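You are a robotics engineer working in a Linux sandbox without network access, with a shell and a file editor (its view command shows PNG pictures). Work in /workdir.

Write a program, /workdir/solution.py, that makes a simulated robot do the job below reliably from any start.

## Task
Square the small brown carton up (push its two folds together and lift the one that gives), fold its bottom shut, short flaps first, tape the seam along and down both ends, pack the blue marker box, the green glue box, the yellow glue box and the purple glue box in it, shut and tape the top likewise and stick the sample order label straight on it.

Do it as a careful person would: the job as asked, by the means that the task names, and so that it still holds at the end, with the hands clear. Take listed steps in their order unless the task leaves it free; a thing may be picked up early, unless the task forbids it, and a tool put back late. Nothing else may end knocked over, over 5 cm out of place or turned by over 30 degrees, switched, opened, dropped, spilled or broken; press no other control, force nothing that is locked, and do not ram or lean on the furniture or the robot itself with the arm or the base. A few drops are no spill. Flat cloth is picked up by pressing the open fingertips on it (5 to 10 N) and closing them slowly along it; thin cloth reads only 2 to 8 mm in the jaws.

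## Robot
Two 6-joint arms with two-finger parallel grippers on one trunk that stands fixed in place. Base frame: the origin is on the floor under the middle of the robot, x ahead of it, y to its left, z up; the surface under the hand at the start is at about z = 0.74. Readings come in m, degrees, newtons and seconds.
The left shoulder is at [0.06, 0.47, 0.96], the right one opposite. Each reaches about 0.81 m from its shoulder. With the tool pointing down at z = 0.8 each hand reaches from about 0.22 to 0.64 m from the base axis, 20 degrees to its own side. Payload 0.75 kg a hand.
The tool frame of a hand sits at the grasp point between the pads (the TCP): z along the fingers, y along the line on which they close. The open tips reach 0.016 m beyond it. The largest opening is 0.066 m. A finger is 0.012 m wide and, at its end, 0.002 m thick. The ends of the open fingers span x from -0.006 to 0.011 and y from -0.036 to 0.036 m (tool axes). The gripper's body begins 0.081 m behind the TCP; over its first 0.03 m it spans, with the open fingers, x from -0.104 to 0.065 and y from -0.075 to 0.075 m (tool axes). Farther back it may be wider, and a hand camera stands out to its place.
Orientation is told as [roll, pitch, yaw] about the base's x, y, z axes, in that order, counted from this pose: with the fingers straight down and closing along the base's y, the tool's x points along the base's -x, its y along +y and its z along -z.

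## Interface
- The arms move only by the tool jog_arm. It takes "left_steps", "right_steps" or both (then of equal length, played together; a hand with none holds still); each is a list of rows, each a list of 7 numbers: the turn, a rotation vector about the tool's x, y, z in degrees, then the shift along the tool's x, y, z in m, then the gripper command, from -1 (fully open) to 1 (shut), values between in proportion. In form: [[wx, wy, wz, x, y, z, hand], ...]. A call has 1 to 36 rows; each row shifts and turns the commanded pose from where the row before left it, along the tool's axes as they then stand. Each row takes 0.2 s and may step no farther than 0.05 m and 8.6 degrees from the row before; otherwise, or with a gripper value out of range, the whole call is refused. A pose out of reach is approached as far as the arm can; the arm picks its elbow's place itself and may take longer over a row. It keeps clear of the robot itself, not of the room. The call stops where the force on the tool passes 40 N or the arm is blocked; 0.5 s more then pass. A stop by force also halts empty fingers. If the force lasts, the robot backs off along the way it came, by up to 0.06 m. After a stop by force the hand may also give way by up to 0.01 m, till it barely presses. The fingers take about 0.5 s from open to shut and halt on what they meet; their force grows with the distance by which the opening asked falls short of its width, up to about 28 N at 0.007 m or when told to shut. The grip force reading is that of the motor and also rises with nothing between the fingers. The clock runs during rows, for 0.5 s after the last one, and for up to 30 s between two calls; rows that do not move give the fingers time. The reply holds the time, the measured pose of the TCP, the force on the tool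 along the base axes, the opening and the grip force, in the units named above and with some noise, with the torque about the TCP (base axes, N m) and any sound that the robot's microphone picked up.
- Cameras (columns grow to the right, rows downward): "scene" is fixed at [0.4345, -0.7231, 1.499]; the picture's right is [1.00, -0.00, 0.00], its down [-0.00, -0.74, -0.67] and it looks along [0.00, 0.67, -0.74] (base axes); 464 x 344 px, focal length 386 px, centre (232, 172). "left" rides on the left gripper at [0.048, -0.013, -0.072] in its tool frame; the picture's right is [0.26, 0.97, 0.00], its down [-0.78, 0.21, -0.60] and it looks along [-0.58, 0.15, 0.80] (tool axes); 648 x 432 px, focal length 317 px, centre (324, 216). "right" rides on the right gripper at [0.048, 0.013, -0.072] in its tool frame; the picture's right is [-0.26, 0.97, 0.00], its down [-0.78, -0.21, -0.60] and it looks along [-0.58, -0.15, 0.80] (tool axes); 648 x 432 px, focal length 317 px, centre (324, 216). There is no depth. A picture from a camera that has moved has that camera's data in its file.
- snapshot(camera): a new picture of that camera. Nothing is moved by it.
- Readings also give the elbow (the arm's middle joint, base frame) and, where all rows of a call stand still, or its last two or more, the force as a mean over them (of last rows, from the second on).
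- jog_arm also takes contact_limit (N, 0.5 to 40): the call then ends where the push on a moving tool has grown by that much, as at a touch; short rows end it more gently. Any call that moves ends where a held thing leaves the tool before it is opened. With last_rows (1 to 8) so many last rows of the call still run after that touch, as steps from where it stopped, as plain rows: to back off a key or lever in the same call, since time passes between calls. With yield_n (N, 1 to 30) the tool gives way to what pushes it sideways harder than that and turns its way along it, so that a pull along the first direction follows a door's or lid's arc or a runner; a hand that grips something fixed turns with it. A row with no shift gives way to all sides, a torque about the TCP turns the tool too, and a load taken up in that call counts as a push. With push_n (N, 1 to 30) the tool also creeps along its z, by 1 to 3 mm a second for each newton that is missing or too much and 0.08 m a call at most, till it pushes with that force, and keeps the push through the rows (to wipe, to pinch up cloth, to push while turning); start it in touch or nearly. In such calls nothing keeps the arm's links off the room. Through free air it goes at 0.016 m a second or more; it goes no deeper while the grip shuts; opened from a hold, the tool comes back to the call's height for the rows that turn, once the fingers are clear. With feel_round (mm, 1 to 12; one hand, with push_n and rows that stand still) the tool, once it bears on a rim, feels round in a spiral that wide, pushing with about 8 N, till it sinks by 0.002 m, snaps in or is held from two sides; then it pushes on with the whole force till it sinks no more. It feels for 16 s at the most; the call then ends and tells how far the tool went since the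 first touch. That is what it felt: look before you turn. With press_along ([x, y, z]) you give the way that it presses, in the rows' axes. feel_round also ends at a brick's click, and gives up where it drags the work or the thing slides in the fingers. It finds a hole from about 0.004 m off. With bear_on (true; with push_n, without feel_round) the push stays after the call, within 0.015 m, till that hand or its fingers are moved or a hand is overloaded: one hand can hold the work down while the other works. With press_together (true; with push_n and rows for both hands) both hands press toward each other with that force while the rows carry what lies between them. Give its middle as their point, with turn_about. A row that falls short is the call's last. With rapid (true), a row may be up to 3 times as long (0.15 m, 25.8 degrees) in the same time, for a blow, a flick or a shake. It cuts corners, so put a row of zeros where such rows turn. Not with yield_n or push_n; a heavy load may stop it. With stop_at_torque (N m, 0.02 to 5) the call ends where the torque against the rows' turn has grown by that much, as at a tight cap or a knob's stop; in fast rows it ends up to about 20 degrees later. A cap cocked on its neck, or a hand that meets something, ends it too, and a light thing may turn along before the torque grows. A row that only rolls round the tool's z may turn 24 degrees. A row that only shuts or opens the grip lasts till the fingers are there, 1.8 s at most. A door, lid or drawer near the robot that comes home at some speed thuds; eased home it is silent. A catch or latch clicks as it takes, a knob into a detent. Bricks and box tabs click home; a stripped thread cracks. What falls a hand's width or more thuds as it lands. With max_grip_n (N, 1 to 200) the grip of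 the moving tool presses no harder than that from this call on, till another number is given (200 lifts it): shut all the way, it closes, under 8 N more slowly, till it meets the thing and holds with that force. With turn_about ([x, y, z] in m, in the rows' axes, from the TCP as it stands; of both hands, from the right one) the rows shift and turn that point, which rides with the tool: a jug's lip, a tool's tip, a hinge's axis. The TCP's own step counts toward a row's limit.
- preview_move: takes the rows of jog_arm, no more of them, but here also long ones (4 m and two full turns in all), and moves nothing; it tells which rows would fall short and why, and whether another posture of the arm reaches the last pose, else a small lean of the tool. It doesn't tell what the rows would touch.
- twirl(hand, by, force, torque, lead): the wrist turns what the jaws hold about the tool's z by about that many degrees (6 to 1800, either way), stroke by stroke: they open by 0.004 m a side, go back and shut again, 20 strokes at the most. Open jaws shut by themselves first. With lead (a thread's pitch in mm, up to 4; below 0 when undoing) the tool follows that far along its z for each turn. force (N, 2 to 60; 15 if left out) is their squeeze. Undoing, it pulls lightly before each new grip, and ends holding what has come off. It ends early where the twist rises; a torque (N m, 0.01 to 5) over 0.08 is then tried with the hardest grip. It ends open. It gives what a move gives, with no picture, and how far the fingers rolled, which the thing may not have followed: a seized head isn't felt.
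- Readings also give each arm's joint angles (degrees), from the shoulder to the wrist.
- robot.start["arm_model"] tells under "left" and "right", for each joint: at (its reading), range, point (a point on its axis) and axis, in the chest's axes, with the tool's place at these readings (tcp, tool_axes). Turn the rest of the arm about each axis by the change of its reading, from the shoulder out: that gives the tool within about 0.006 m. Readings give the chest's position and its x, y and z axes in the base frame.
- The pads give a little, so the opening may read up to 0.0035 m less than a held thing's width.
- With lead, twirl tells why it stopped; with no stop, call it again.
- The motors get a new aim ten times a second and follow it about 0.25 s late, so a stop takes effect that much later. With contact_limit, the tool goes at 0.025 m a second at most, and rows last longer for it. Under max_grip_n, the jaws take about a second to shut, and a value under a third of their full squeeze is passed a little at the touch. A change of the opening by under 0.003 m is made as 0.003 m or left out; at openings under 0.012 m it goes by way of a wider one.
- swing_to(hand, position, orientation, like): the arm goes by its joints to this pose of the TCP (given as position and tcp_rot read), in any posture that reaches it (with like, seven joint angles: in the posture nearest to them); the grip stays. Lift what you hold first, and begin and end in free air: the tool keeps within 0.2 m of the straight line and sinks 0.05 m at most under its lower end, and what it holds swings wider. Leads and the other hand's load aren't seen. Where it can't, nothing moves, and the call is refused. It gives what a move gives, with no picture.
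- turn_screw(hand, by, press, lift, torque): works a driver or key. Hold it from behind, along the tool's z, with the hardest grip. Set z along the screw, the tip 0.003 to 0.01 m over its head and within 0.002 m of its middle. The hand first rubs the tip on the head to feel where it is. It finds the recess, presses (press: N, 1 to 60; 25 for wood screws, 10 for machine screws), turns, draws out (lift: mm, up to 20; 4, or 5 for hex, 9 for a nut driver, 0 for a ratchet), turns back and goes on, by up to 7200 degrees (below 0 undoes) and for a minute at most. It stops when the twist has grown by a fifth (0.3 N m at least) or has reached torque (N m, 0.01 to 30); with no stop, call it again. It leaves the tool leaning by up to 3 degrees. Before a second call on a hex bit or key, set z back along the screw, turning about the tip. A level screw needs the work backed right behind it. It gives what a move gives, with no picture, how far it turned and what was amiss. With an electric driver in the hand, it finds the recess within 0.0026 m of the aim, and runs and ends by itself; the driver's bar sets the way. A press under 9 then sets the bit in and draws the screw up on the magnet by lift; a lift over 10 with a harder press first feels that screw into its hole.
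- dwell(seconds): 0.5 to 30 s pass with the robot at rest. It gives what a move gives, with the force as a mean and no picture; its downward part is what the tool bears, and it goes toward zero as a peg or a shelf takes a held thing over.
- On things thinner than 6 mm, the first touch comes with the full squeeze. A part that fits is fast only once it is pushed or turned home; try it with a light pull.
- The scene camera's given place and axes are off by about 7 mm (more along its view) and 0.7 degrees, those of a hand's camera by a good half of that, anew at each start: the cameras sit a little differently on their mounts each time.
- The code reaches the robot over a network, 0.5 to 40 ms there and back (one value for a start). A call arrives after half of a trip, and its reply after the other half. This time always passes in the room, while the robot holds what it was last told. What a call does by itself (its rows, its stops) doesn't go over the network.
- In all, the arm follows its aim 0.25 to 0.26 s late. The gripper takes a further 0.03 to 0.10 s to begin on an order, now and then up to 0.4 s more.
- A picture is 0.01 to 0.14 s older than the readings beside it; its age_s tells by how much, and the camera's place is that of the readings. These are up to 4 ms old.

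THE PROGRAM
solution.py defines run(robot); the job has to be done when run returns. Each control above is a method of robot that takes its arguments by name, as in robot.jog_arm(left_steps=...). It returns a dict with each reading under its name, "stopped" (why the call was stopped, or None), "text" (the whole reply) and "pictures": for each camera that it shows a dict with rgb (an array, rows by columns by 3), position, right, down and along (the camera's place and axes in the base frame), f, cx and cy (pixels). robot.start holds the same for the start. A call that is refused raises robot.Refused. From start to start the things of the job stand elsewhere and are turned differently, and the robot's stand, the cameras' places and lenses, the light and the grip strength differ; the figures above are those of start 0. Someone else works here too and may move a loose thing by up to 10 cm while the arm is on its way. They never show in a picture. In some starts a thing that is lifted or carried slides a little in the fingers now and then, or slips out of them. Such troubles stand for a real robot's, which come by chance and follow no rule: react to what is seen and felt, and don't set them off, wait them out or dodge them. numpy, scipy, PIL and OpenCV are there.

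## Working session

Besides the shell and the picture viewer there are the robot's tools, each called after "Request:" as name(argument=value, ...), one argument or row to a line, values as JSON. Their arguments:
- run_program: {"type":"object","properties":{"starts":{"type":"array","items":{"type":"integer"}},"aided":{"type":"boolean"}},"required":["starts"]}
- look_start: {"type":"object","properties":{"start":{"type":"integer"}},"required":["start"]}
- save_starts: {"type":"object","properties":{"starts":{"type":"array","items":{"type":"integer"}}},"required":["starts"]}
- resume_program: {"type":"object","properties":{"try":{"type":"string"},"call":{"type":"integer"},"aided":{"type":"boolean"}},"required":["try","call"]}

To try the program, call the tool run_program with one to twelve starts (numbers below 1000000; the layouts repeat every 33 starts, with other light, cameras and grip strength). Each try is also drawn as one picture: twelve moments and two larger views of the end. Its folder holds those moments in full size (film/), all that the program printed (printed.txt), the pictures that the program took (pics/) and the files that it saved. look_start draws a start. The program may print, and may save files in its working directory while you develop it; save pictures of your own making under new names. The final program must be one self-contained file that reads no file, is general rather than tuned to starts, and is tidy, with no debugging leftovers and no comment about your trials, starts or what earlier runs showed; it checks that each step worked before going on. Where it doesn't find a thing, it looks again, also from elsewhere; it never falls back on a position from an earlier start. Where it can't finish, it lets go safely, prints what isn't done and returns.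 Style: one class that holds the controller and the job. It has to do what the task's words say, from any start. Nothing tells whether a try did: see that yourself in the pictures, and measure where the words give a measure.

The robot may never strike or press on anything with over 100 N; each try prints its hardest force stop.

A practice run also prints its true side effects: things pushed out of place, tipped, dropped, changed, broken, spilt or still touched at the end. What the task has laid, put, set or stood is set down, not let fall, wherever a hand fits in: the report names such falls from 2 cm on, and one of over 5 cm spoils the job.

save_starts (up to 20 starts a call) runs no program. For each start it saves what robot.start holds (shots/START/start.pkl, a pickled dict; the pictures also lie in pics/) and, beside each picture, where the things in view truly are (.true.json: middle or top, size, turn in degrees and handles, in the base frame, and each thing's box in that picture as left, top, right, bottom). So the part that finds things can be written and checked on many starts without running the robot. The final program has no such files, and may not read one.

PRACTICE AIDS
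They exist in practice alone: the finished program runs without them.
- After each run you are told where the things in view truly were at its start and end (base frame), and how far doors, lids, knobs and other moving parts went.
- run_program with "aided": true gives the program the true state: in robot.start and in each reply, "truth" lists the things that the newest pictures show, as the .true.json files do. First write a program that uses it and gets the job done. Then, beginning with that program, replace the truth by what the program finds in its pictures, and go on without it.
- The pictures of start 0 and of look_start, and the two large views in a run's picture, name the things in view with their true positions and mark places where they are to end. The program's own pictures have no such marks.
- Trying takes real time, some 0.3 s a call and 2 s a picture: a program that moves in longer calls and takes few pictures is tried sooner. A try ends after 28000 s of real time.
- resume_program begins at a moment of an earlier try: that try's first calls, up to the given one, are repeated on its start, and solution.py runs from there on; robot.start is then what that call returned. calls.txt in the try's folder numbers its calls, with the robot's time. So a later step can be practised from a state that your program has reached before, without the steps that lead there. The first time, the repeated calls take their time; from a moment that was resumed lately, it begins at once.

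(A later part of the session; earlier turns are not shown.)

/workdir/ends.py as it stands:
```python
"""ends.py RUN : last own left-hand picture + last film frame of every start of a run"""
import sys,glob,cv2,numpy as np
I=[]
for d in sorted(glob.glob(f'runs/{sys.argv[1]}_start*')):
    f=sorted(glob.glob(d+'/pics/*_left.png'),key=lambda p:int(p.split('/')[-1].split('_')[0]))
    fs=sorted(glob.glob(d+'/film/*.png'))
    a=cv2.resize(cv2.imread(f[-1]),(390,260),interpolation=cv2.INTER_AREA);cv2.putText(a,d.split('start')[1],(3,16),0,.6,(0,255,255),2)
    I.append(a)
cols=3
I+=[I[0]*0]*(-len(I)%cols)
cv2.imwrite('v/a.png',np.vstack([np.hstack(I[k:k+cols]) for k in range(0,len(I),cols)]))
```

Request:
run_program(
  starts=[634,635,636,637,638,639,640,641,642,643,644,645],
)

```text
start 634: the program ran to its end; ended at 1181 s after 587 calls; force stops 0; side effects: none; picture: runs/163_start634/film.png
truly, at the start (base frame, m): small brown carton middle [0.38, 0.125, 0.742], turned -90.0 degrees; blue marker box middle [0.518, 0.299, 0.76], turned -13.0 degrees; small brown carton inside top [0.335, 0.125, 0.828], turned -90.0 degrees; green glue box middle [0.532, 0.497, 0.761], turned 172.0 degrees; yellow glue box middle [0.351, 0.32, 0.754], turned 148.0 degrees; purple glue box middle [0.382, 0.445, 0.754], turned 72.0 degrees; sample order label middle [0.475, -0.26, 0.815], turned -90.0 degrees; small brown carton back wall middle [0.38, -0.045, 0.752], turned to 178.0 degrees (shut 90.0, open 0.0); small brown carton back bottom flap middle [0.286, -0.045, 0.752], turned to 0.0 degrees (shut 90.0, open 0.0); small brown carton back top flap middle [0.474, -0.045, 0.752], turned to 0.0 degrees (shut 90.0, open 0.0); small brown carton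 front bottom flap middle [0.286, 0.125, 0.742], turned to 0.0 degrees (shut 90.0, open 0.0); small brown carton left wall middle [0.38, 0.16, 0.749], turned to 2.0 degrees (shut 90.0, open 0.0); small brown carton left bottom flap middle [0.29, 0.16, 0.749], turned to 0.0 degrees (shut 90.0, open 0.0); small brown carton front top flap middle [0.474, 0.125, 0.742], turned to 0.0 degrees (shut 90.0, open 0.0); small brown carton left top flap middle [0.47, 0.16, 0.749], turned to 0.0 degrees (shut 90.0, open 0.0); label feeder middle [0.501, -0.26, 0.777], turned -90.0 degrees
truly, at the end (base frame, m): small brown carton middle [0.36, -0.138, 0.792], turned 160.0 degrees; sample order label middle [0.374, -0.093, 0.845], turned -109.0 degrees; blue tape gun middle [0.428, -0.399, 0.769], turned -1.0 degrees; label feeder middle [0.501, -0.26, 0.777], turned -90.0 degrees; small brown carton front top flap middle [0.374, -0.097, 0.843], turned to 90.6 degrees (shut 90.0, open 0.0)
truly, parts that move: small brown carton back wall turns from 90 (shut) to 0 (open) degrees: 178 at the start, 47.2 to 178 on the way, 91.8 at the end; small brown carton back bottom flap turns from 90 (shut) to 0 (open) degrees: 0 at the start, 0 to 90.7 on the way, 90.2 at the end; small brown carton back top flap turns from 90 (shut) to 0 (open) degrees: 0 at the start, -42 to 90.7 on the way, 90.5 at the end; small brown carton front bottom flap turns from 90 (shut) to 0 (open) degrees: 0 at the start, -0.1 to 90.7 on the way, 90.2 at the end; small brown carton left wall turns from 90 (shut) to 0 (open) degrees: 2 at the start, 2 to 132.8 on the way, 88.2 at the end; small brown carton left bottom flap turns from 90 (shut) to 0 (open) degrees: 0 at the start, 0 to 172 on the way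, 89.9 at the end; small brown carton front top flap turns from 90 (shut) to 0 (open) degrees: 0 at the start, -39.9 to 90.6 on the way, 90.6 at the end; small brown carton left top flap turns from 90 (shut) to 0 (open) degrees: 0 at the start, -41.9 to 172 on the way, 103.5 at the end
Trying to tape the top: the tape does not take on the near end
The carton is packed, taped and labelled.

start 635: the program ran to its end; ended at 1118 s after 573 calls; force stops 0; side effects: none; picture: runs/163_start635/film.png
truly, at the start (base frame, m): small brown carton middle [0.48, 0.075, 0.742], turned -90.0 degrees; blue marker box middle [0.575, 0.28, 0.76], turned -1.0 degrees; small brown carton inside top [0.435, 0.075, 0.828], turned -90.0 degrees; green glue box middle [0.538, 0.397, 0.761], turned -121.0 degrees; yellow glue box middle [0.338, 0.269, 0.754], turned 132.0 degrees; purple glue box middle [0.355, 0.446, 0.754], turned -113.0 degrees; sample order label middle [0.575, -0.31, 0.815], turned -90.0 degrees; small brown carton back bottom flap middle [0.386, -0.095, 0.752], turned to 0.0 degrees (shut 90.0, open 0.0); small brown carton front bottom flap middle [0.386, 0.075, 0.742], turned to 0.0 degrees (shut 90.0, open 0.0); small brown carton left bottom flap middle [0.39, 0.11, 0.749], turned to 0.0 degrees (shut 90.0, open 0.0); small brown carton back wall middle [0.48, -0.095, 0.752], turned to 178.0 degrees (shut 90.0, open 0.0); small brown carton left wall middle [0.48, 0.11, 0.749], turned to 2.0 degrees (shut 90.0, open 0.0); small brown carton back top flap middle [0.574, -0.095, 0.752], turned to 0.0 degrees (shut 90.0, open 0.0); small brown carton front top flap middle [0.574, 0.075, 0.742], turned to 0.0 degrees (shut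 90.0, open 0.0); small brown carton left top flap middle [0.57, 0.11, 0.749], turned to 0.0 degrees (shut 90.0, open 0.0); label feeder middle [0.601, -0.31, 0.777], turned -90.0 degrees
truly, at the end (base frame, m): small brown carton middle [0.356, -0.131, 0.792], turned 160.0 degrees; sample order label middle [0.367, -0.086, 0.845], turned -109.0 degrees; blue tape gun middle [0.497, -0.445, 0.769], turned 10.0 degrees; small brown carton front top flap middle [0.371, -0.091, 0.843], turned to 90.6 degrees (shut 90.0, open 0.0); label feeder middle [0.601, -0.31, 0.777], turned -90.0 degrees
truly, parts that move: small brown carton back bottom flap turns from 90 (shut) to 0 (open) degrees: 0 at the start, 0 to 90.7 on the way, 90 at the end; small brown carton front bottom flap turns from 90 (shut) to 0 (open) degrees: 0 at the start, 0 to 90.7 on the way, 90.2 at the end; small brown carton left bottom flap turns from 90 (shut) to 0 (open) degrees: 0 at the start, -0.3 to 172 on the way, 89.9 at the end; small brown carton back wall turns from 90 (shut) to 0 (open) degrees: 178 at the start, 47.1 to 178 on the way, 91.9 at the end; small brown carton left wall turns from 90 (shut) to 0 (open) degrees: 2 at the start, 2 to 132.9 on the way, 88.1 at the end; small brown carton back top flap turns from 90 (shut) to 0 (open) degrees: 0 at the start, -41.8 to 90.6 on the way, 90.5 at the end; small brown carton front top flap turns from 90 (shut) to 0 (open) degrees: 0 at the start, -39.4 to 90.7 on the way, 90.6 at the end; small brown carton left top flap turns from 90 (shut) to 0 (open) degrees: 0 at the start, -38.9 to 172 on the way, 103.9 at the end
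Trying to stick the label on: the label is not where it was
The carton is packed, taped and labelled.

start 636: the program ran to its end; ended at 1133 s after 575 calls; force stops 0; side effects: none; picture: runs/163_start636/film.png
truly, at the start (base frame, m): small brown carton middle [0.38, 0.075, 0.742], turned -90.0 degrees; blue marker box middle [0.521, 0.247, 0.76], turned -169.0 degrees; small brown carton inside top [0.335, 0.075, 0.828], turned -90.0 degrees; green glue box middle [0.562, 0.35, 0.761], turned -173.0 degrees; yellow glue box middle [0.227, 0.336, 0.754], turned -101.0 degrees; purple glue box middle [0.381, 0.401, 0.754], turned 3.0 degrees; sample order label middle [0.475, -0.31, 0.815], turned -90.0 degrees; small brown carton front bottom flap middle [0.286, 0.075, 0.742], turned to 0.0 degrees (shut 90.0, open 0.0); small brown carton back bottom flap middle [0.286, -0.095, 0.752], turned to 0.0 degrees (shut 90.0, open 0.0); small brown carton left bottom flap middle [0.29, 0.11, 0.749], turned to 0.0 degrees (shut 90.0, open 0.0); small brown carton back wall middle [0.38, -0.095, 0.752], turned to 178.0 degrees (shut 90.0, open 0.0); small brown carton left wall middle [0.38, 0.11, 0.749], turned to 2.0 degrees (shut 90.0, open 0.0); small brown carton front top flap middle [0.474, 0.075, 0.742], turned to 0.0 degrees (shut 90.0, open 0.0); small brown carton left top flap middle [0.47, 0.11, 0.749], turned to 0.0 degrees (shut 90.0, open 0.0); small brown carton back top flap middle [0.474, -0.095, 0.752], turned to 0.0 degrees (shut 90.0, open 0.0); label feeder middle [0.501, -0.31, 0.777], turned -90.0 degrees
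truly, at the end (base frame, m): small brown carton middle [0.361, -0.138, 0.792], turned 160.0 degrees; sample order label middle [0.374, -0.092, 0.845], turned -109.0 degrees; blue tape gun middle [0.396, -0.445, 0.769], turned 11.0 degrees; label feeder middle [0.501, -0.31, 0.777], turned -90.0 degrees; small brown carton front top flap middle [0.375, -0.097, 0.843], turned to 90.6 degrees (shut 90.0, open 0.0)
truly, parts that move: small brown carton front bottom flap turns from 90 (shut) to 0 (open) degrees: 0 at the start, -0.7 to 90.7 on the way, 90.2 at the end; small brown carton back bottom flap turns from 90 (shut) to 0 (open) degrees: 0 at the start, 0 to 90.6 on the way, 90.2 at the end; small brown carton left bottom flap turns from 90 (shut) to 0 (open) degrees: 0 at the start, 0 to 172 on the way, 89.9 at the end; small brown carton back wall turns from 90 (shut) to 0 (open) degrees: 178 at the start, 47.1 to 178 on the way, 92.2 at the end; small brown carton left wall turns from 90 (shut) to 0 (open) degrees: 2 at the start, 2 to 132.9 on the way, 87.8 at the end; small brown carton front top flap turns from 90 (shut) to 0 (open) degrees: 0 at the start, -37.1 to 90.6 on the way, 90.6 at the end; small brown carton left top flap turns from 90 (shut) to 0 (open) degrees: 0 at the start, -39.8 to 172 on the way, 103.5 at the end; small brown carton back top flap turns from 90 (shut) to 0 (open) degrees: 0 at the start, -40.9 to 90.6 on the way, 90.5 at the end
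The carton is packed, taped and labelled.

start 637: the program ran to its end; ended at 1117 s after 571 calls; force stops 0; side effects: none; picture: runs/163_start637/film.png
truly, at the start (base frame, m): small brown carton middle [0.514, -0.007, 0.742], turned -90.0 degrees; blue marker box middle [0.581, 0.208, 0.76], turned -157.0 degrees; small brown carton inside top [0.47, -0.007, 0.828], turned -90.0 degrees; green glue box middle [0.377, 0.303, 0.761], turned -11.0 degrees; yellow glue box middle [0.364, 0.178, 0.754], turned 53.0 degrees; purple glue box middle [0.322, -0.038, 0.754], turned -84.0 degrees; sample order label middle [0.476, -0.378, 0.815], turned -103.0 degrees; small brown carton back bottom flap middle [0.419, -0.176, 0.752], turned to 0.0 degrees (shut 90.0, open 0.0); small brown carton right bottom flap middle [0.423, -0.211, 0.745], turned to -0.0 degrees (shut 90.0, open 0.0); small brown carton back wall middle [0.513, -0.177, 0.752], turned to 178.0 degrees (shut 90.0, open 0.0); small brown carton front bottom flap middle [0.421, -0.006, 0.742], turned to 0.0 degrees (shut 90.0, open 0.0); small brown carton left bottom flap middle [0.425, 0.029, 0.749], turned to 0.0 degrees (shut 90.0, open 0.0); small brown carton back top flap middle [0.607, -0.178, 0.752], turned to 0.0 degrees (shut 90.0, open 0.0); small brown carton left wall middle [0.515, 0.028, 0.749], turned to 2.0 degrees (shut 90.0, open 0.0); label feeder middle [0.501, -0.384, 0.777], turned -103.0 degrees; small brown carton front top flap middle [0.608, -0.008, 0.742], turned to 0.0 degrees (shut 90.0, open 0.0)
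truly, at the end (base frame, m): small brown carton middle [0.359, -0.135, 0.792], turned 160.0 degrees; sample order label middle [0.374, -0.093, 0.845], turned -111.0 degrees; label feeder middle [0.501, -0.384, 0.777], turned -103.0 degrees; small brown carton front top flap middle [0.374, -0.095, 0.843], turned to 90.7 degrees (shut 90.0, open 0.0); blue tape gun middle [0.487, -0.582, 0.769], turned -4.0 degrees
truly, parts that move: small brown carton back bottom flap turns from 90 (shut) to 0 (open) degrees: 0 at the start, -1.5 to 90.7 on the way, 90.2 at the end; small brown carton right bottom flap turns from 90 (shut) to 0 (open) degrees: -0 at the start, -0.3 to 172 on the way, 89.8 at the end; small brown carton back wall turns from 90 (shut) to 0 (open) degrees: 178 at the start, 47.2 to 178 on the way, 91.7 at the end; small brown carton front bottom flap turns from 90 (shut) to 0 (open) degrees: 0 at the start, -1.3 to 90.7 on the way, 90.2 at the end; small brown carton left bottom flap turns from 90 (shut) to 0 (open) degrees: 0 at the start, -0.1 to 172 on the way, 89.9 at the end; small brown carton back top flap turns from 90 (shut) to 0 (open) degrees: 0 at the start, -39.8 to 90.7 on the way, 90.6 at the end; small brown carton left wall turns from 90 (shut) to 0 (open) degrees: 2 at the start, 2 to 132.8 on the way, 88.3 at the end; small brown carton front top flap turns from 90 (shut) to 0 (open) degrees: 0 at the start, -38.4 to 90.7 on the way, 90.7 at the end
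Trying to make room: the purple is not where it was
The carton is packed, taped and labelled.

start 638: the program ran to its end; ended at 1005 s after 541 calls; force stops 0; side effects: none; picture: runs/163_start638/film.png
truly, at the start (base frame, m): small brown carton middle [0.453, 0.017, 0.742], turned -76.0 degrees; blue marker box middle [0.481, 0.221, 0.76], turned -152.0 degrees; small brown carton inside top [0.41, 0.007, 0.828], turned -76.0 degrees; green glue box middle [0.397, 0.38, 0.761], turned 55.0 degrees; yellow glue box middle [0.31, 0.233, 0.754], turned 153.0 degrees; purple glue box middle [0.576, 0.459, 0.754], turned 148.0 degrees; sample order label middle [0.524, -0.334, 0.815], turned -96.0 degrees; small brown carton left bottom flap middle [0.357, 0.03, 0.749], turned to 0.0 degrees (shut 90.0, open 0.0); small brown carton front bottom flap middle [0.362, -0.005, 0.742], turned to 0.0 degrees (shut 90.0, open 0.0); small brown carton left wall middle [0.445, 0.051, 0.749], turned to 2.0 degrees (shut 90.0, open 0.0); small brown carton back bottom flap middle [0.403, -0.17, 0.752], turned to 0.0 degrees (shut 90.0, open 0.0); small brown carton back wall middle [0.494, -0.147, 0.752], turned to 178.0 degrees (shut 90.0, open 0.0); small brown carton left top flap middle [0.532, 0.073, 0.749], turned to 0.0 degrees (shut 90.0, open 0.0); small brown carton front top flap middle [0.544, 0.04, 0.742], turned to 0.0 degrees (shut 90.0, open 0.0); small brown carton back top flap middle [0.585, -0.125, 0.752], turned to 0.0 degrees (shut 90.0, open 0.0); label feeder middle [0.55, -0.337, 0.777], turned -96.0 degrees
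truly, at the end (base frame, m): small brown carton middle [0.356, -0.14, 0.792], turned 159.0 degrees; sample order label middle [0.367, -0.098, 0.845], turned -110.0 degrees; label feeder middle [0.55, -0.337, 0.777], turned -96.0 degrees; small brown carton front top flap middle [0.372, -0.099, 0.843], turned to 90.6 degrees (shut 90.0, open 0.0); blue tape gun middle [0.514, -0.54, 0.769], turned 21.0 degrees
truly, parts that move: small brown carton left bottom flap turns from 90 (shut) to 0 (open) degrees: 0 at the start, 0 to 172 on the way, 89.9 at the end; small brown carton front bottom flap turns from 90 (shut) to 0 (open) degrees: 0 at the start, -0.1 to 90.7 on the way, 90.2 at the end; small brown carton left wall turns from 90 (shut) to 0 (open) degrees: 2 at the start, 2 to 134.2 on the way, 88.2 at the end; small brown carton back bottom flap turns from 90 (shut) to 0 (open) degrees: 0 at the start, 0 to 90.6 on the way, 90.2 at the end; small brown carton back wall turns from 90 (shut) to 0 (open) degrees: 178 at the start, 45.8 to 178 on the way, 91.8 at the end; small brown carton left top flap turns from 90 (shut) to 0 (open) degrees: 0 at the start, -36.9 to 172 on the way, 103.5 at the end; small brown carton front top flap turns from 90 (shut) to 0 (open) degrees: 0 at the start, -39.8 to 90.6 on the way, 90.6 at the end; small brown carton back top flap turns from 90 (shut) to 0 (open) degrees: 0 at the start, -43.5 to 90.7 on the way, 90.6 at the end
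The carton is packed, taped and labelled.

start 639: the program ran to its end; ended at 1270 s after 646 calls; force stops 0; side effects: none; picture: runs/163_start639/film.png
truly, at the start (base frame, m): small brown carton middle [0.48, 0.025, 0.742], turned -90.0 degrees; blue marker box middle [0.478, 0.425, 0.76], turned -148.0 degrees; small brown carton inside top [0.435, 0.025, 0.828], turned -90.0 degrees; green glue box middle [0.656, 0.23, 0.761], turned -87.0 degrees; yellow glue box middle [0.472, 0.227, 0.754], turned -110.0 degrees; purple glue box middle [0.334, 0.335, 0.754], turned -61.0 degrees; sample order label middle [0.575, -0.36, 0.815], turned -90.0 degrees; small brown carton back bottom flap middle [0.386, -0.145, 0.752], turned to 0.0 degrees (shut 90.0, open 0.0); small brown carton right bottom flap middle [0.39, -0.18, 0.745], turned to -0.0 degrees (shut 90.0, open 0.0); small brown carton front bottom flap middle [0.386, 0.025, 0.742], turned to 0.0 degrees (shut 90.0, open 0.0); small brown carton back wall middle [0.48, -0.145, 0.752], turned to 178.0 degrees (shut 90.0, open 0.0); small brown carton left bottom flap middle [0.39, 0.06, 0.749], turned to 0.0 degrees (shut 90.0, open 0.0); small brown carton right wall middle [0.48, -0.18, 0.745], turned to 2.0 degrees (shut 90.0, open 0.0); small brown carton left wall middle [0.48, 0.06, 0.749], turned to 2.0 degrees (shut 90.0, open 0.0); small brown carton back top flap middle [0.574, -0.145, 0.752], turned to 0.0 degrees (shut 90.0, open 0.0); small brown carton right top flap middle [0.57, -0.18, 0.745], turned to -0.0 degrees (shut 90.0, open 0.0)
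truly, at the end (base frame, m): small brown carton middle [0.363, -0.139, 0.792], turned 160.0 degrees; sample order label middle [0.378, -0.096, 0.845], turned -110.0 degrees; blue tape gun middle [0.495, -0.496, 0.769], turned 9.0 degrees; small brown carton front top flap middle [0.378, -0.099, 0.843], turned to 90.6 degrees (shut 90.0, open 0.0); label feeder middle [0.601, -0.36, 0.777], turned -90.0 degrees
truly, parts that move: small brown carton back bottom flap turns from 90 (shut) to 0 (open) degrees: 0 at the start, -1.5 to 90.7 on the way, 90.1 at the end; small brown carton right bottom flap turns from 90 (shut) to 0 (open) degrees: -0 at the start, -0 to 172 on the way, 89.8 at the end; small brown carton front bottom flap turns from 90 (shut) to 0 (open) degrees: 0 at the start, -1.5 to 90.7 on the way, 90.3 at the end; small brown carton back wall turns from 90 (shut) to 0 (open) degrees: 178 at the start, 46.9 to 178 on the way, 92.2 at the end; small brown carton left bottom flap turns from 90 (shut) to 0 (open) degrees: 0 at the start, 0 to 172 on the way, 90 at the end; small brown carton right wall turns from 90 (shut) to 0 (open) degrees: 2 at the start, 2 to 133.1 on the way, 87.8 at the end; small brown carton left wall turns from 90 (shut) to 0 (open) degrees: 2 at the start, 2 to 133.1 on the way, 87.8 at the end; small brown carton back top flap turns from 90 (shut) to 0 (open) degrees: 0 at the start, -38.7 to 90.6 on the way, 90.5 at the end
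Trying to square the carton up: the carton is not square
Trying to square the carton up: the carton is not square
Trying to pack the yellow box: the yellow is not where it was
The carton is packed, taped and labelled.

start 640: the program ran to its end; ended at 1078 s after 536 calls; force stops 0; side effects: none; picture: runs/163_start640/film.png
truly, at the start (base frame, m): small brown carton middle [0.48, 0.075, 0.742], turned -90.0 degrees; blue marker box middle [0.534, 0.261, 0.76], turned 159.0 degrees; small brown carton inside top [0.435, 0.075, 0.828], turned -90.0 degrees; green glue box middle [0.647, 0.401, 0.761], turned 89.0 degrees; yellow glue box middle [0.415, 0.478, 0.754], turned 133.0 degrees; purple glue box middle [0.543, 0.452, 0.754], turned -77.0 degrees; sample order label middle [0.575, -0.31, 0.815], turned -90.0 degrees; small brown carton back bottom flap middle [0.386, -0.095, 0.752], turned to 0.0 degrees (shut 90.0, open 0.0); small brown carton right bottom flap middle [0.39, -0.13, 0.745], turned to -0.0 degrees (shut 90.0, open 0.0); small brown carton front bottom flap middle [0.386, 0.075, 0.742], turned to 0.0 degrees (shut 90.0, open 0.0); small brown carton back wall middle [0.48, -0.095, 0.752], turned to 178.0 degrees (shut 90.0, open 0.0); small brown carton left bottom flap middle [0.39, 0.11, 0.749], turned to 0.0 degrees (shut 90.0, open 0.0); small brown carton right wall middle [0.48, -0.13, 0.745], turned to 2.0 degrees (shut 90.0, open 0.0); small brown carton left wall middle [0.48, 0.11, 0.749], turned to 2.0 degrees (shut 90.0, open 0.0); small brown carton back top flap middle [0.574, -0.095, 0.752], turned to 0.0 degrees (shut 90.0, open 0.0); small brown carton front top flap middle [0.574, 0.075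, 0.742], turned to 0.0 degrees (shut 90.0, open 0.0)
truly, at the end (base frame, m): small brown carton middle [0.349, -0.133, 0.792], turned 160.0 degrees; sample order label middle [0.362, -0.088, 0.845], turned -110.0 degrees; blue tape gun middle [0.499, -0.447, 0.769], turned 10.0 degrees; small brown carton front top flap middle [0.364, -0.093, 0.843], turned to 90.6 degrees (shut 90.0, open 0.0); label feeder middle [0.601, -0.31, 0.777], turned -90.0 degrees
truly, parts that move: small brown carton back bottom flap turns from 90 (shut) to 0 (open) degrees: 0 at the start, 0 to 90.6 on the way, 90 at the end; small brown carton right bottom flap turns from 90 (shut) to 0 (open) degrees: -0 at the start, -0.1 to 172 on the way, 89.8 at the end; small brown carton front bottom flap turns from 90 (shut) to 0 (open) degrees: 0 at the start, 0 to 90.6 on the way, 90.2 at the end; small brown carton back wall turns from 90 (shut) to 0 (open) degrees: 178 at the start, 45.5 to 178 on the way, 92.2 at the end; small brown carton left bottom flap turns from 90 (shut) to 0 (open) degrees: 0 at the start, 0 to 172 on the way, 89.9 at the end; small brown carton right wall turns from 90 (shut) to 0 (open) degrees: 2 at the start, 2 to 134.5 on the way, 87.8 at the end; small brown carton left wall turns from 90 (shut) to 0 (open) degrees: 2 at the start, 2 to 134.5 on the way, 87.8 at the end; small brown carton back top flap turns from 90 (shut) to 0 (open) degrees: 0 at the start, -41.8 to 90.6 on the way, 90.5 at the end
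Trying to pack the green box: the green is not where it was
The carton is packed, taped and labelled.

start 641: the program ran to its end; ended at 1226 s after 674 calls; force stops 0; side effects: none; picture: runs/163_start641/film.png
truly, at the start (base frame, m): small brown carton middle [0.339, -0.06, 0.742], turned -99.0 degrees; blue marker box middle [0.543, 0.085, 0.76], turned 76.0 degrees; small brown carton inside top [0.295, -0.053, 0.828], turned -99.0 degrees; green glue box middle [0.322, 0.299, 0.761], turned -16.0 degrees; yellow glue box middle [0.313, 0.15, 0.754], turned 157.0 degrees; purple glue box middle [0.527, 0.339, 0.754], turned -82.0 degrees; sample order label middle [0.503, -0.378, 0.815], turned -84.0 degrees; small brown carton left wall middle [0.344, -0.025, 0.749], turned to 2.0 degrees (shut 90.0, open 0.0); small brown carton left top flap middle [0.433, -0.039, 0.749], turned to 0.0 degrees (shut 90.0, open 0.0); small brown carton front top flap middle [0.432, -0.074, 0.742], turned to 0.0 degrees (shut 90.0, open 0.0); small brown carton back wall middle [0.313, -0.228, 0.752], turned to 178.0 degrees (shut 90.0, open 0.0); small brown carton left bottom flap middle [0.255, -0.011, 0.749], turned to 0.0 degrees (shut 90.0, open 0.0); small brown carton front bottom flap middle [0.246, -0.045, 0.742], turned to 0.0 degrees (shut 90.0, open 0.0); small brown carton back top flap middle [0.406, -0.242, 0.752], turned to 0.0 degrees (shut 90.0, open 0.0); small brown carton back bottom flap middle [0.22, -0.213, 0.752], turned to 0.0 degrees (shut 90.0, open 0.0); label feeder middle [0.529, -0.376, 0.777], turned -84.0 degrees
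truly, at the end (base frame, m): small brown carton middle [0.35, -0.124, 0.792], turned 160.0 degrees; sample order label middle [0.362, -0.082, 0.845], turned -110.0 degrees; label feeder middle [0.529, -0.376, 0.777], turned -84.0 degrees; blue tape gun middle [0.418, -0.578, 0.769], turned 16.0 degrees; small brown carton front top flap middle [0.365, -0.084, 0.843], turned to 90.5 degrees (shut 90.0, open 0.0)
truly, parts that move: small brown carton left wall turns from 90 (shut) to 0 (open) degrees: 2 at the start, 2 to 134.6 on the way, 87.8 at the end; small brown carton left top flap turns from 90 (shut) to 0 (open) degrees: 0 at the start, -38.9 to 172 on the way, 103 at the end; small brown carton front top flap turns from 90 (shut) to 0 (open) degrees: 0 at the start, -36.2 to 90.6 on the way, 90.5 at the end; small brown carton back wall turns from 90 (shut) to 0 (open) degrees: 178 at the start, 45.4 to 178 on the way, 92.2 at the end; small brown carton left bottom flap turns from 90 (shut) to 0 (open) degrees: 0 at the start, -0.2 to 172 on the way, 89.9 at the end; small brown carton front bottom flap turns from 90 (shut) to 0 (open) degrees: 0 at the start, -0.1 to 90.6 on the way, 90.2 at the end; small brown carton back top flap turns from 90 (shut) to 0 (open) degrees: 0 at the start, -44.1 to 90.6 on the way, 90.5 at the end; small brown carton back bottom flap turns from 90 (shut) to 0 (open) degrees: 0 at the start, 0 to 90.6 on the way, 90.2 at the end
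Trying to pack the blue box: the blue is not where it was
Trying to stick the label on: the carton is not where it was
Trying to stick the label on: the label is not to be seen
Trying to stick the label on: the label is not to be seen
Trying to stick the label on: the label is not to be seen
Trying to stick the label on: the label is not to be seen
Trying to stick the label on: the label is not to be seen
Trying to stick the label on: the label is not to be seen
Trying to stick the label on: the label is not to be seen
Not done: stick the label on; rub the label down; take the hands away

start 642: the program ran to its end; ended at 1021 s after 514 calls; force stops 0; side effects: none; picture: runs/163_start642/film.png
truly, at the start (base frame, m): small brown carton middle [0.411, 0.04, 0.742], turned -75.0 degrees; blue marker box middle [0.644, 0.133, 0.76], turned -18.0 degrees; small brown carton inside top [0.368, 0.029, 0.828], turned -75.0 degrees; green glue box middle [0.691, 0.393, 0.761], turned -167.0 degrees; yellow glue box middle [0.385, 0.25, 0.754], turned 104.0 degrees; purple glue box middle [0.488, 0.458, 0.754], turned -69.0 degrees; sample order label middle [0.628, -0.34, 0.815], turned -66.0 degrees; small brown carton back bottom flap middle [0.364, -0.148, 0.752], turned to 0.0 degrees (shut 90.0, open 0.0); small brown carton back wall middle [0.455, -0.124, 0.752], turned to 178.0 degrees (shut 90.0, open 0.0); small brown carton right bottom flap middle [0.377, -0.181, 0.745], turned to -0.0 degrees (shut 90.0, open 0.0); small brown carton front bottom flap middle [0.32, 0.016, 0.742], turned to 0.0 degrees (shut 90.0, open 0.0); small brown carton left bottom flap middle [0.315, 0.051, 0.749], turned to 0.0 degrees (shut 90.0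, open 0.0); small brown carton right wall middle [0.464, -0.158, 0.745], turned to 2.0 degrees (shut 90.0, open 0.0); small brown carton left wall middle [0.402, 0.074, 0.749], turned to 2.0 degrees (shut 90.0, open 0.0); small brown carton left top flap middle [0.489, 0.097, 0.749], turned to 0.0 degrees (shut 90.0, open 0.0); small brown carton back top flap middle [0.546, -0.1, 0.752], turned to 0.0 degrees (shut 90.0, open 0.0)
truly, at the end (base frame, m): small brown carton middle [0.365, -0.137, 0.792], turned 161.0 degrees; sample order label middle [0.378, -0.093, 0.845], turned -108.0 degrees; small brown carton front top flap middle [0.379, -0.096, 0.843], turned to 90.6 degrees (shut 90.0, open 0.0); blue tape gun middle [0.563, -0.526, 0.769], turned 3.0 degrees
truly, parts that move: small brown carton back bottom flap turns from 90 (shut) to 0 (open) degrees: 0 at the start, 0 to 90.6 on the way, 90.1 at the end; small brown carton back wall turns from 90 (shut) to 0 (open) degrees: 178 at the start, 45.9 to 178 on the way, 91.8 at the end; small brown carton right bottom flap turns from 90 (shut) to 0 (open) degrees: -0 at the start, -0.5 to 172 on the way, 89.8 at the end; small brown carton front bottom flap turns from 90 (shut) to 0 (open) degrees: 0 at the start, -0.8 to 90.7 on the way, 90.2 at the end; small brown carton left bottom flap turns from 90 (shut) to 0 (open) degrees: 0 at the start, -0.4 to 172 on the way, 89.9 at the end; small brown carton right wall turns from 90 (shut) to 0 (open) degrees: 2 at the start, 2 to 134.1 on the way, 88.2 at the end; small brown carton left wall turns from 90 (shut) to 0 (open) degrees: 2 at the start, 2 to 134.1 on the way, 88.2 at the end; small brown carton left top flap turns from 90 (shut) to 0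 (open) degrees: 0 at the start, -41.5 to 172 on the way, 103.6 at the end
The carton is packed, taped and labelled.

start 643: the program ran to its end; ended at 1037 s after 533 calls; force stops 0; side effects: none; picture: runs/163_start643/film.png
truly, at the start (base frame, m): blue marker box middle [0.513, 0.247, 0.76], turned -163.0 degrees; small brown carton inside top [0.341, 0.009, 0.828], turned -86.0 degrees; green glue box middle [0.459, 0.397, 0.761], turned 104.0 degrees; yellow glue box middle [0.355, 0.188, 0.754], turned 1.0 degrees; sample order label middle [0.447, -0.393, 0.815], turned -77.0 degrees; small brown carton front bottom flap middle [0.292, 0.006, 0.742], turned to 0.0 degrees (shut 90.0, open 0.0); small brown carton left bottom flap middle [0.293, 0.041, 0.749], turned to 0.0 degrees (shut 90.0, open 0.0); small brown carton left wall middle [0.383, 0.048, 0.749], turned to 2.0 degrees (shut 90.0, open 0.0); small brown carton back wall middle [0.398, -0.157, 0.752], turned to 178.0 degrees (shut 90.0, open 0.0); small brown carton back bottom flap middle [0.304, -0.164, 0.752], turned to 0.0 degrees (shut 90.0, open 0.0); small brown carton left top flap middle [0.473, 0.054, 0.749], turned to 0.0 degrees (shut 90.0, open 0.0); small brown carton front top flap middle [0.479, 0.02, 0.742], turned to 0.0 degrees (shut 90.0, open 0.0); small brown carton back top flap middle [0.492, -0.15, 0.752], turned to 0.0 degrees (shut 90.0, open 0.0); label feeder middle [0.472, -0.387, 0.777], turned -77.0 degrees
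truly, at the end (base frame, m): small brown carton middle [0.348, -0.139, 0.792], turned 159.0 degrees; sample order label middle [0.362, -0.096, 0.845], turned -110.0 degrees; label feeder middle [0.472, -0.387, 0.777], turned -77.0 degrees; blue tape gun middle [0.399, -0.576, 0.769], turned 20.0 degrees; small brown carton front top flap middle [0.364, -0.099, 0.843], turned to 90.6 degrees (shut 90.0, open 0.0)
truly, parts that move: small brown carton front bottom flap turns from 90 (shut) to 0 (open) degrees: 0 at the start, -0.7 to 90.6 on the way, 90.2 at the end; small brown carton left bottom flap turns from 90 (shut) to 0 (open) degrees: 0 at the start, -1 to 172 on the way, 89.9 at the end; small brown carton left wall turns from 90 (shut) to 0 (open) degrees: 2 at the start, 2 to 133.6 on the way, 87.8 at the end; small brown carton back wall turns from 90 (shut) to 0 (open) degrees: 178 at the start, 46.4 to 178 on the way, 92.2 at the end; small brown carton back bottom flap turns from 90 (shut) to 0 (open) degrees: 0 at the start, 0 to 90.6 on the way, 90.2 at the end; small brown carton left top flap turns from 90 (shut) to 0 (open) degrees: 0 at the start, -40.9 to 172 on the way, 103.6 at the end; small brown carton front top flap turns from 90 (shut) to 0 (open) degrees: 0 at the start, -39.9 to 90.6 on the way, 90.6 at the end; small brown carton back top flap turns from 90 (shut) to 0 (open) degrees: 0 at the start, -43.5 to 90.6 on the way, 90.5 at the end
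The carton is packed, taped and labelled.

start 644: the program ran to its end; ended at 1027 s after 518 calls; force stops 0; side effects: none; picture: runs/163_start644/film.png
truly, at the start (base frame, m): small brown carton middle [0.48, 0.025, 0.742], turned -90.0 degrees; blue marker box middle [0.672, 0.212, 0.76], turned -70.0 degrees; small brown carton inside top [0.435, 0.025, 0.828], turned -90.0 degrees; green glue box middle [0.517, 0.35, 0.761], turned 107.0 degrees; yellow glue box middle [0.646, 0.37, 0.754], turned 76.0 degrees; purple glue box middle [0.385, 0.357, 0.754], turned -45.0 degrees; sample order label middle [0.575, -0.36, 0.815], turned -90.0 degrees; small brown carton back bottom flap middle [0.386, -0.145, 0.752], turned to 0.0 degrees (shut 90.0, open 0.0); small brown carton front bottom flap middle [0.386, 0.025, 0.742], turned to 0.0 degrees (shut 90.0, open 0.0); small brown carton left bottom flap middle [0.39, 0.06, 0.749], turned to 0.0 degrees (shut 90.0, open 0.0); small brown carton back wall middle [0.48, -0.145, 0.752], turned to 178.0 degrees (shut 90.0, open 0.0); small brown carton left wall middle [0.48, 0.06, 0.749], turned to 2.0 degrees (shut 90.0, open 0.0); small brown carton back top flap middle [0.574, -0.145, 0.752], turned to 0.0 degrees (shut 90.0, open 0.0); small brown carton front top flap middle [0.574, 0.025, 0.742], turned to 0.0 degrees (shut 90.0, open 0.0); small brown carton left top flap middle [0.57, 0.06, 0.749], turned to 0.0 degrees (shut 90.0, open 0.0)
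truly, at the end (base frame, m): small brown carton middle [0.36, -0.131, 0.792], turned 161.0 degrees; sample order label middle [0.374, -0.088, 0.844], turned -109.0 degrees; blue tape gun middle [0.497, -0.498, 0.769], turned 10.0 degrees; label feeder middle [0.601, -0.36, 0.777], turned -90.0 degrees; small brown carton front top flap middle [0.374, -0.091, 0.842], turned to 91.1 degrees (shut 90.0, open 0.0)
truly, parts that move: small brown carton back bottom flap turns from 90 (shut) to 0 (open) degrees: 0 at the start, 0 to 91.1 on the way, 90.3 at the end; small brown carton front bottom flap turns from 90 (shut) to 0 (open) degrees: 0 at the start, -0.7 to 91.1 on the way, 90.3 at the end; small brown carton left bottom flap turns from 90 (shut) to 0 (open) degrees: 0 at the start, -0.4 to 172 on the way, 90 at the end; small brown carton back wall turns from 90 (shut) to 0 (open) degrees: 178 at the start, 46.7 to 178 on the way, 90.1 at the end; small brown carton left wall turns from 90 (shut) to 0 (open) degrees: 2 at the start, 2 to 133.3 on the way, 89.9 at the end; small brown carton back top flap turns from 90 (shut) to 0 (open) degrees: 0 at the start, -44.9 to 91.1 on the way, 91 at the end; small brown carton front top flap turns from 90 (shut) to 0 (open) degrees: 0 at the start, -40.1 to 91.1 on the way, 91.1 at the end; small brown carton left top flap turns from 90 (shut) to 0 (open) degrees: 0 at the start, -40.4 to 172 on the way, 104 at the end
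The carton is packed, taped and labelled.

start 645: the program ran to its end; ended at 1088 s after 555 calls; force stops 0; side effects: none; picture: runs/163_start645/film.png
truly, at the start (base frame, m): small brown carton middle [0.458, -0.087, 0.742], turned -108.0 degrees; blue marker box middle [0.488, 0.144, 0.76], turned -14.0 degrees; small brown carton inside top [0.415, -0.074, 0.828], turned -108.0 degrees; green glue box middle [0.5, 0.256, 0.761], turned 5.0 degrees; yellow glue box middle [0.329, 0.15, 0.754], turned -118.0 degrees; purple glue box middle [0.327, 0.3, 0.754], turned 59.0 degrees; sample order label middle [0.59, -0.379, 0.815], turned -125.0 degrees; small brown carton back bottom flap middle [0.317, -0.221, 0.752], turned to 0.0 degrees (shut 90.0, open 0.0); small brown carton back wall middle [0.406, -0.249, 0.752], turned to 178.0 degrees (shut 90.0, open 0.0); small brown carton right bottom flap middle [0.31, -0.255, 0.745], turned to -0.0 degrees (shut 90.0, open 0.0); small brown carton right wall middle [0.395, -0.283, 0.745], turned to 2.0 degrees (shut 90.0, open 0.0); small brown carton front bottom flap middle [0.369, -0.059, 0.742], turned to 0.0 degrees (shut 90.0, open 0.0); small brown carton back top flap middle [0.495, -0.278, 0.752], turned to 0.0 degrees (shut 90.0, open 0.0); small brown carton left bottom flap middle [0.383, -0.027, 0.749], turned to 0.0 degrees (shut 90.0, open 0.0); small brown carton left wall middle [0.469, -0.054, 0.749], turned to 2.0 degrees (shut 90.0, open 0.0); small brown carton right top flap middle [0.481, -0.31, 0.745], turned to -0.0 degrees (shut 90.0, open 0.0)
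truly, at the end (base frame, m): small brown carton middle [0.339, -0.13, 0.792], turned 159.0 degrees; sample order label middle [0.353, -0.086, 0.845], turned -111.0 degrees; small brown carton front top flap middle [0.355, -0.09, 0.843], turned to 90.7 degrees (shut 90.0, open 0.0); label feeder middle [0.612, -0.394, 0.777], turned -125.0 degrees
truly, parts that move: small brown carton back bottom flap turns from 90 (shut) to 0 (open) degrees: 0 at the start, 0 to 90.7 on the way, 90.2 at the end; small brown carton back wall turns from 90 (shut) to 0 (open) degrees: 178 at the start, 46.2 to 178 on the way, 91.7 at the end; small brown carton right bottom flap turns from 90 (shut) to 0 (open) degrees: -0 at the start, -0 to 172 on the way, 89.8 at the end; small brown carton right wall turns from 90 (shut) to 0 (open) degrees: 2 at the start, 2 to 133.8 on the way, 88.3 at the end; small brown carton front bottom flap turns from 90 (shut) to 0 (open) degrees: 0 at the start, -0.5 to 90.7 on the way, 90.2 at the end; small brown carton back top flap turns from 90 (shut) to 0 (open) degrees: 0 at the start, -38.7 to 90.7 on the way, 90.6 at the end; small brown carton left bottom flap turns from 90 (shut) to 0 (open) degrees: 0 at the start, 0 to 172 on the way, 89.9 at the end; small brown carton left wall turns from 90 (shut) to 0 (open) degrees: 2 at the start, 2 to 133.8 on the way, 88.3 at the end
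Trying to make room: stopped in row 8 (left hand): the force on the tool changed by as much as was asked; the commanded pose now lies on the row's line, as far along as the tool got
The carton is packed, taped and labelled.
```

```bash
cd /workdir; python3 ends.py 163; cat runs/163_start641/printed.txt; tail -50 runs/163_start641/calls.txt | cut -c1-200; cat src/70_label.py
```

```text
Trying to pack the blue box: the blue is not where it was
Trying to stick the label on: the carton is not where it was
Trying to stick the label on: the label is not to be seen
Trying to stick the label on: the label is not to be seen
Trying to stick the label on: the label is not to be seen
Trying to stick the label on: the label is not to be seen
Trying to stick the label on: the label is not to be seen
Trying to stick the label on: the label is not to be seen
Trying to stick the label on: the label is not to be seen
Not done: stick the label on; rub the label down; take the hands away
625 1159.0 s snapshot
626 1159.1 s snapshot
627 1161.6 s jog_arm
628 1163.8 s jog_arm
629 1163.8 s snapshot
630 1163.8 s snapshot
631 1165.8 s jog_arm
632 1167.5 s jog_arm
633 1168.8 s jog_arm
634 1170.3 s jog_arm
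635 1171.9 s jog_arm
636 1173.6 s jog_arm
637 1175.0 s jog_arm
638 1176.3 s jog_arm
639 1176.3 s snapshot
640 1176.3 s snapshot
641 1179.0 s jog_arm
642 1180.9 s jog_arm
643 1180.9 s snapshot
644 1181.0 s snapshot
645 1183.5 s jog_arm
646 1185.6 s jog_arm
647 1185.6 s snapshot
648 1185.6 s snapshot
649 1187.5 s jog_arm
650 1189.3 s jog_arm
651 1190.7 s jog_arm
652 1192.2 s jog_arm
653 1193.8 s jog_arm
654 1195.5 s jog_arm
655 1197.0 s jog_arm
656 1198.2 s jog_arm
657 1198.2 s snapshot
658 1198.2 s snapshot
659 1200.9 s jog_arm
660 1202.8 s jog_arm
661 1202.8 s snapshot
662 1202.9 s snapshot
663 1205.4 s jog_arm
664 1207.5 s jog_arm
665 1207.5 s snapshot
666 1207.5 s snapshot
667 1209.5 s jog_arm
668 1211.2 s jog_arm
669 1212.5 s jog_arm
670 1214.0 s jog_arm
671 1215.6 s jog_arm
672 1219.9 s jog_arm
673 1223.1 s jog_arm
674 1225.6 s jog_arm

    # ---- The label

    def take_label(self, turn, dip, yaw):
        """Pinch the end of the label that stands out from the feeder, and draw it off."""
        def at(back, x=0., z=0.):
            T = shifted(resting('label', self.place['label']), -.001 * Z)
            return {RIGHT: T @ label_grasp(turn, dip, yaw, x - .042, z) @ pose(-back * Z)}

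        clear, self.gap[RIGHT] = .025 + .025 * sin(yaw), .016 + .03 * sin(dip)
        self.reach(at(clear, -.004, .045))
        self.confirm('label')
        self.move(at(clear))
        self.settle(RIGHT)
        self.move(at(0), speed=.04)
        self.settle(RIGHT)
        self.grip({RIGHT: 0})
        sheet = inverse(label_grasp(turn, 0, yaw)) @ pose(R=ry(DROOP)) @ pose(.041 * X)
        self.held[RIGHT] = SimpleNamespace(name='label', pose=sheet, **vars(EMPTY))
        self.move(at(0, -.006, .012), at(0, -.013, .06), at(0, -.018, .13), speed=.06)
        self.held[RIGHT].points = beads(cuboid(sheet, (*LABEL[:2], .02)))

    def label_place(self):
        return self.rim() @ pose((0, -.04, .002))

    def rubber(self, x, y, z):
        return {LEFT: self.label_place() @ corner(np.array([x, y, z]), pointing(-Y, 50))}

    def lay_label(self):
        """Lay the label on the right flap, far edge first, and hold it down with the left hand while the right lets go."""
        def at(a, dip, z=0.):
            T = self.label_place() @ pose((.057, 0, z) - .098 * ry(a) @ X, ry(dip + DROOP)) @ pose(.041 * X)
            return {RIGHT: T @ inverse(held.pose)}

        held, self.gap[LEFT] = self.held[RIGHT], OPEN
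        self.reach(at(38, 25, .04))
        self.travel({LEFT: self.vantage(LEFT, self.label_place()[:3, 3], np.array([.05, .1, .3]))})
        self.confirm('carton', LEFT)
        self.inspect(RIGHT, [LEFT], .003, droop=5)
        self.move(at(38, 25, .02))
        self.settle(RIGHT)
        self.move(at(38, 25), at(28, 28), at(18, 35), at(9, 40), speed=.03)
        self.held[RIGHT], self.gap[LEFT] = None, .03
        self.reach(self.rubber(.03, .08, .05))
        self.move(self.rubber(.03, 0, .03), self.rubber(.03, 0, .001), speed=.05)
        self.press({LEFT: -8 * Z})
        self.grip({RIGHT: .008})
        self.shift({RIGHT: self.rim()[:3, :3] @ (-.025, 0, .004)}, speed=.03)
        self.shift({RIGHT: .07 * Z - .1 * Y}, speed=.06)
        self.move(self.rubber(-.04, 0, .001), speed=.04)
        self.move(self.rubber(-.04, .05, .06), pushes={LEFT: 0 * Z})

    def find_label(self):
        """How the label lies on the carton, or None."""
        if self.rehearsal:
            return np.zeros(3)
        self.gap[LEFT] = OPEN
        self.park(RIGHT)
        for offset in (-.02, .05, .3), (-.1, .1, .35):
            self.travel({LEFT: self.vantage(LEFT, self.label_place()[:3, 3], np.array(offset))})
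            view = self.confirm('carton', LEFT)
            found = fit([view], lambda f: posed_shape('label', self.label_place() @ flat_pose(*f, 0)), np.zeros(3),
                        np.array([.02, .02, 10]))
            if found.share > .6 and found.count > 25:
                return found.figures
        return None

    def label(self):
        def action(*variant):
            self.take_label(*variant)
            self.perform(self.lay_label, touching=['carton'])

        if self.held[RIGHT]:
            self.perform(self.lay_label, touching=['carton'])
        elif not self.tries or self.find_label() is None:
            self.watch('label', [RIGHT])
            grasps = sorted(product((1, -1), (15, 22, 30, 38, 45), (0, 20, 40, 55)), key=lambda g: 2 * g[1] + g[2])
            self.perform(action, grasps, [RIGHT], ['label', 'feeder'])
        figures = self.find_label()
        self.expect(figures is not None, 'the label is not on the carton')
        self.expect(abs(figures[2]) < 8, 'the label is not straight')

    def rub_label(self):
        """Rub the label down along both sides, from its middle outward."""
        def action():
            self.gap[LEFT] = .03
            self.reach(self.rubber(0, .05, .06))
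            self.confirm('carton')
            for y, x in product((-.022, .022), (.038, -.038)):
                self.move(self.rubber(0, y, .02), pushes={LEFT: 0 * Z})
                self.move(self.rubber(0, y, .001), speed=.04, pushes={LEFT: -7 * Z})
                self.move(self.rubber(x, y, .001), speed=.04)
                self.move(self.rubber(x, y, .02), speed=.06, pushes={LEFT: 0 * Z})
            self.shift({LEFT: .05 * Z})

        self.perform(action, hands=[LEFT], touching=['carton'])
```

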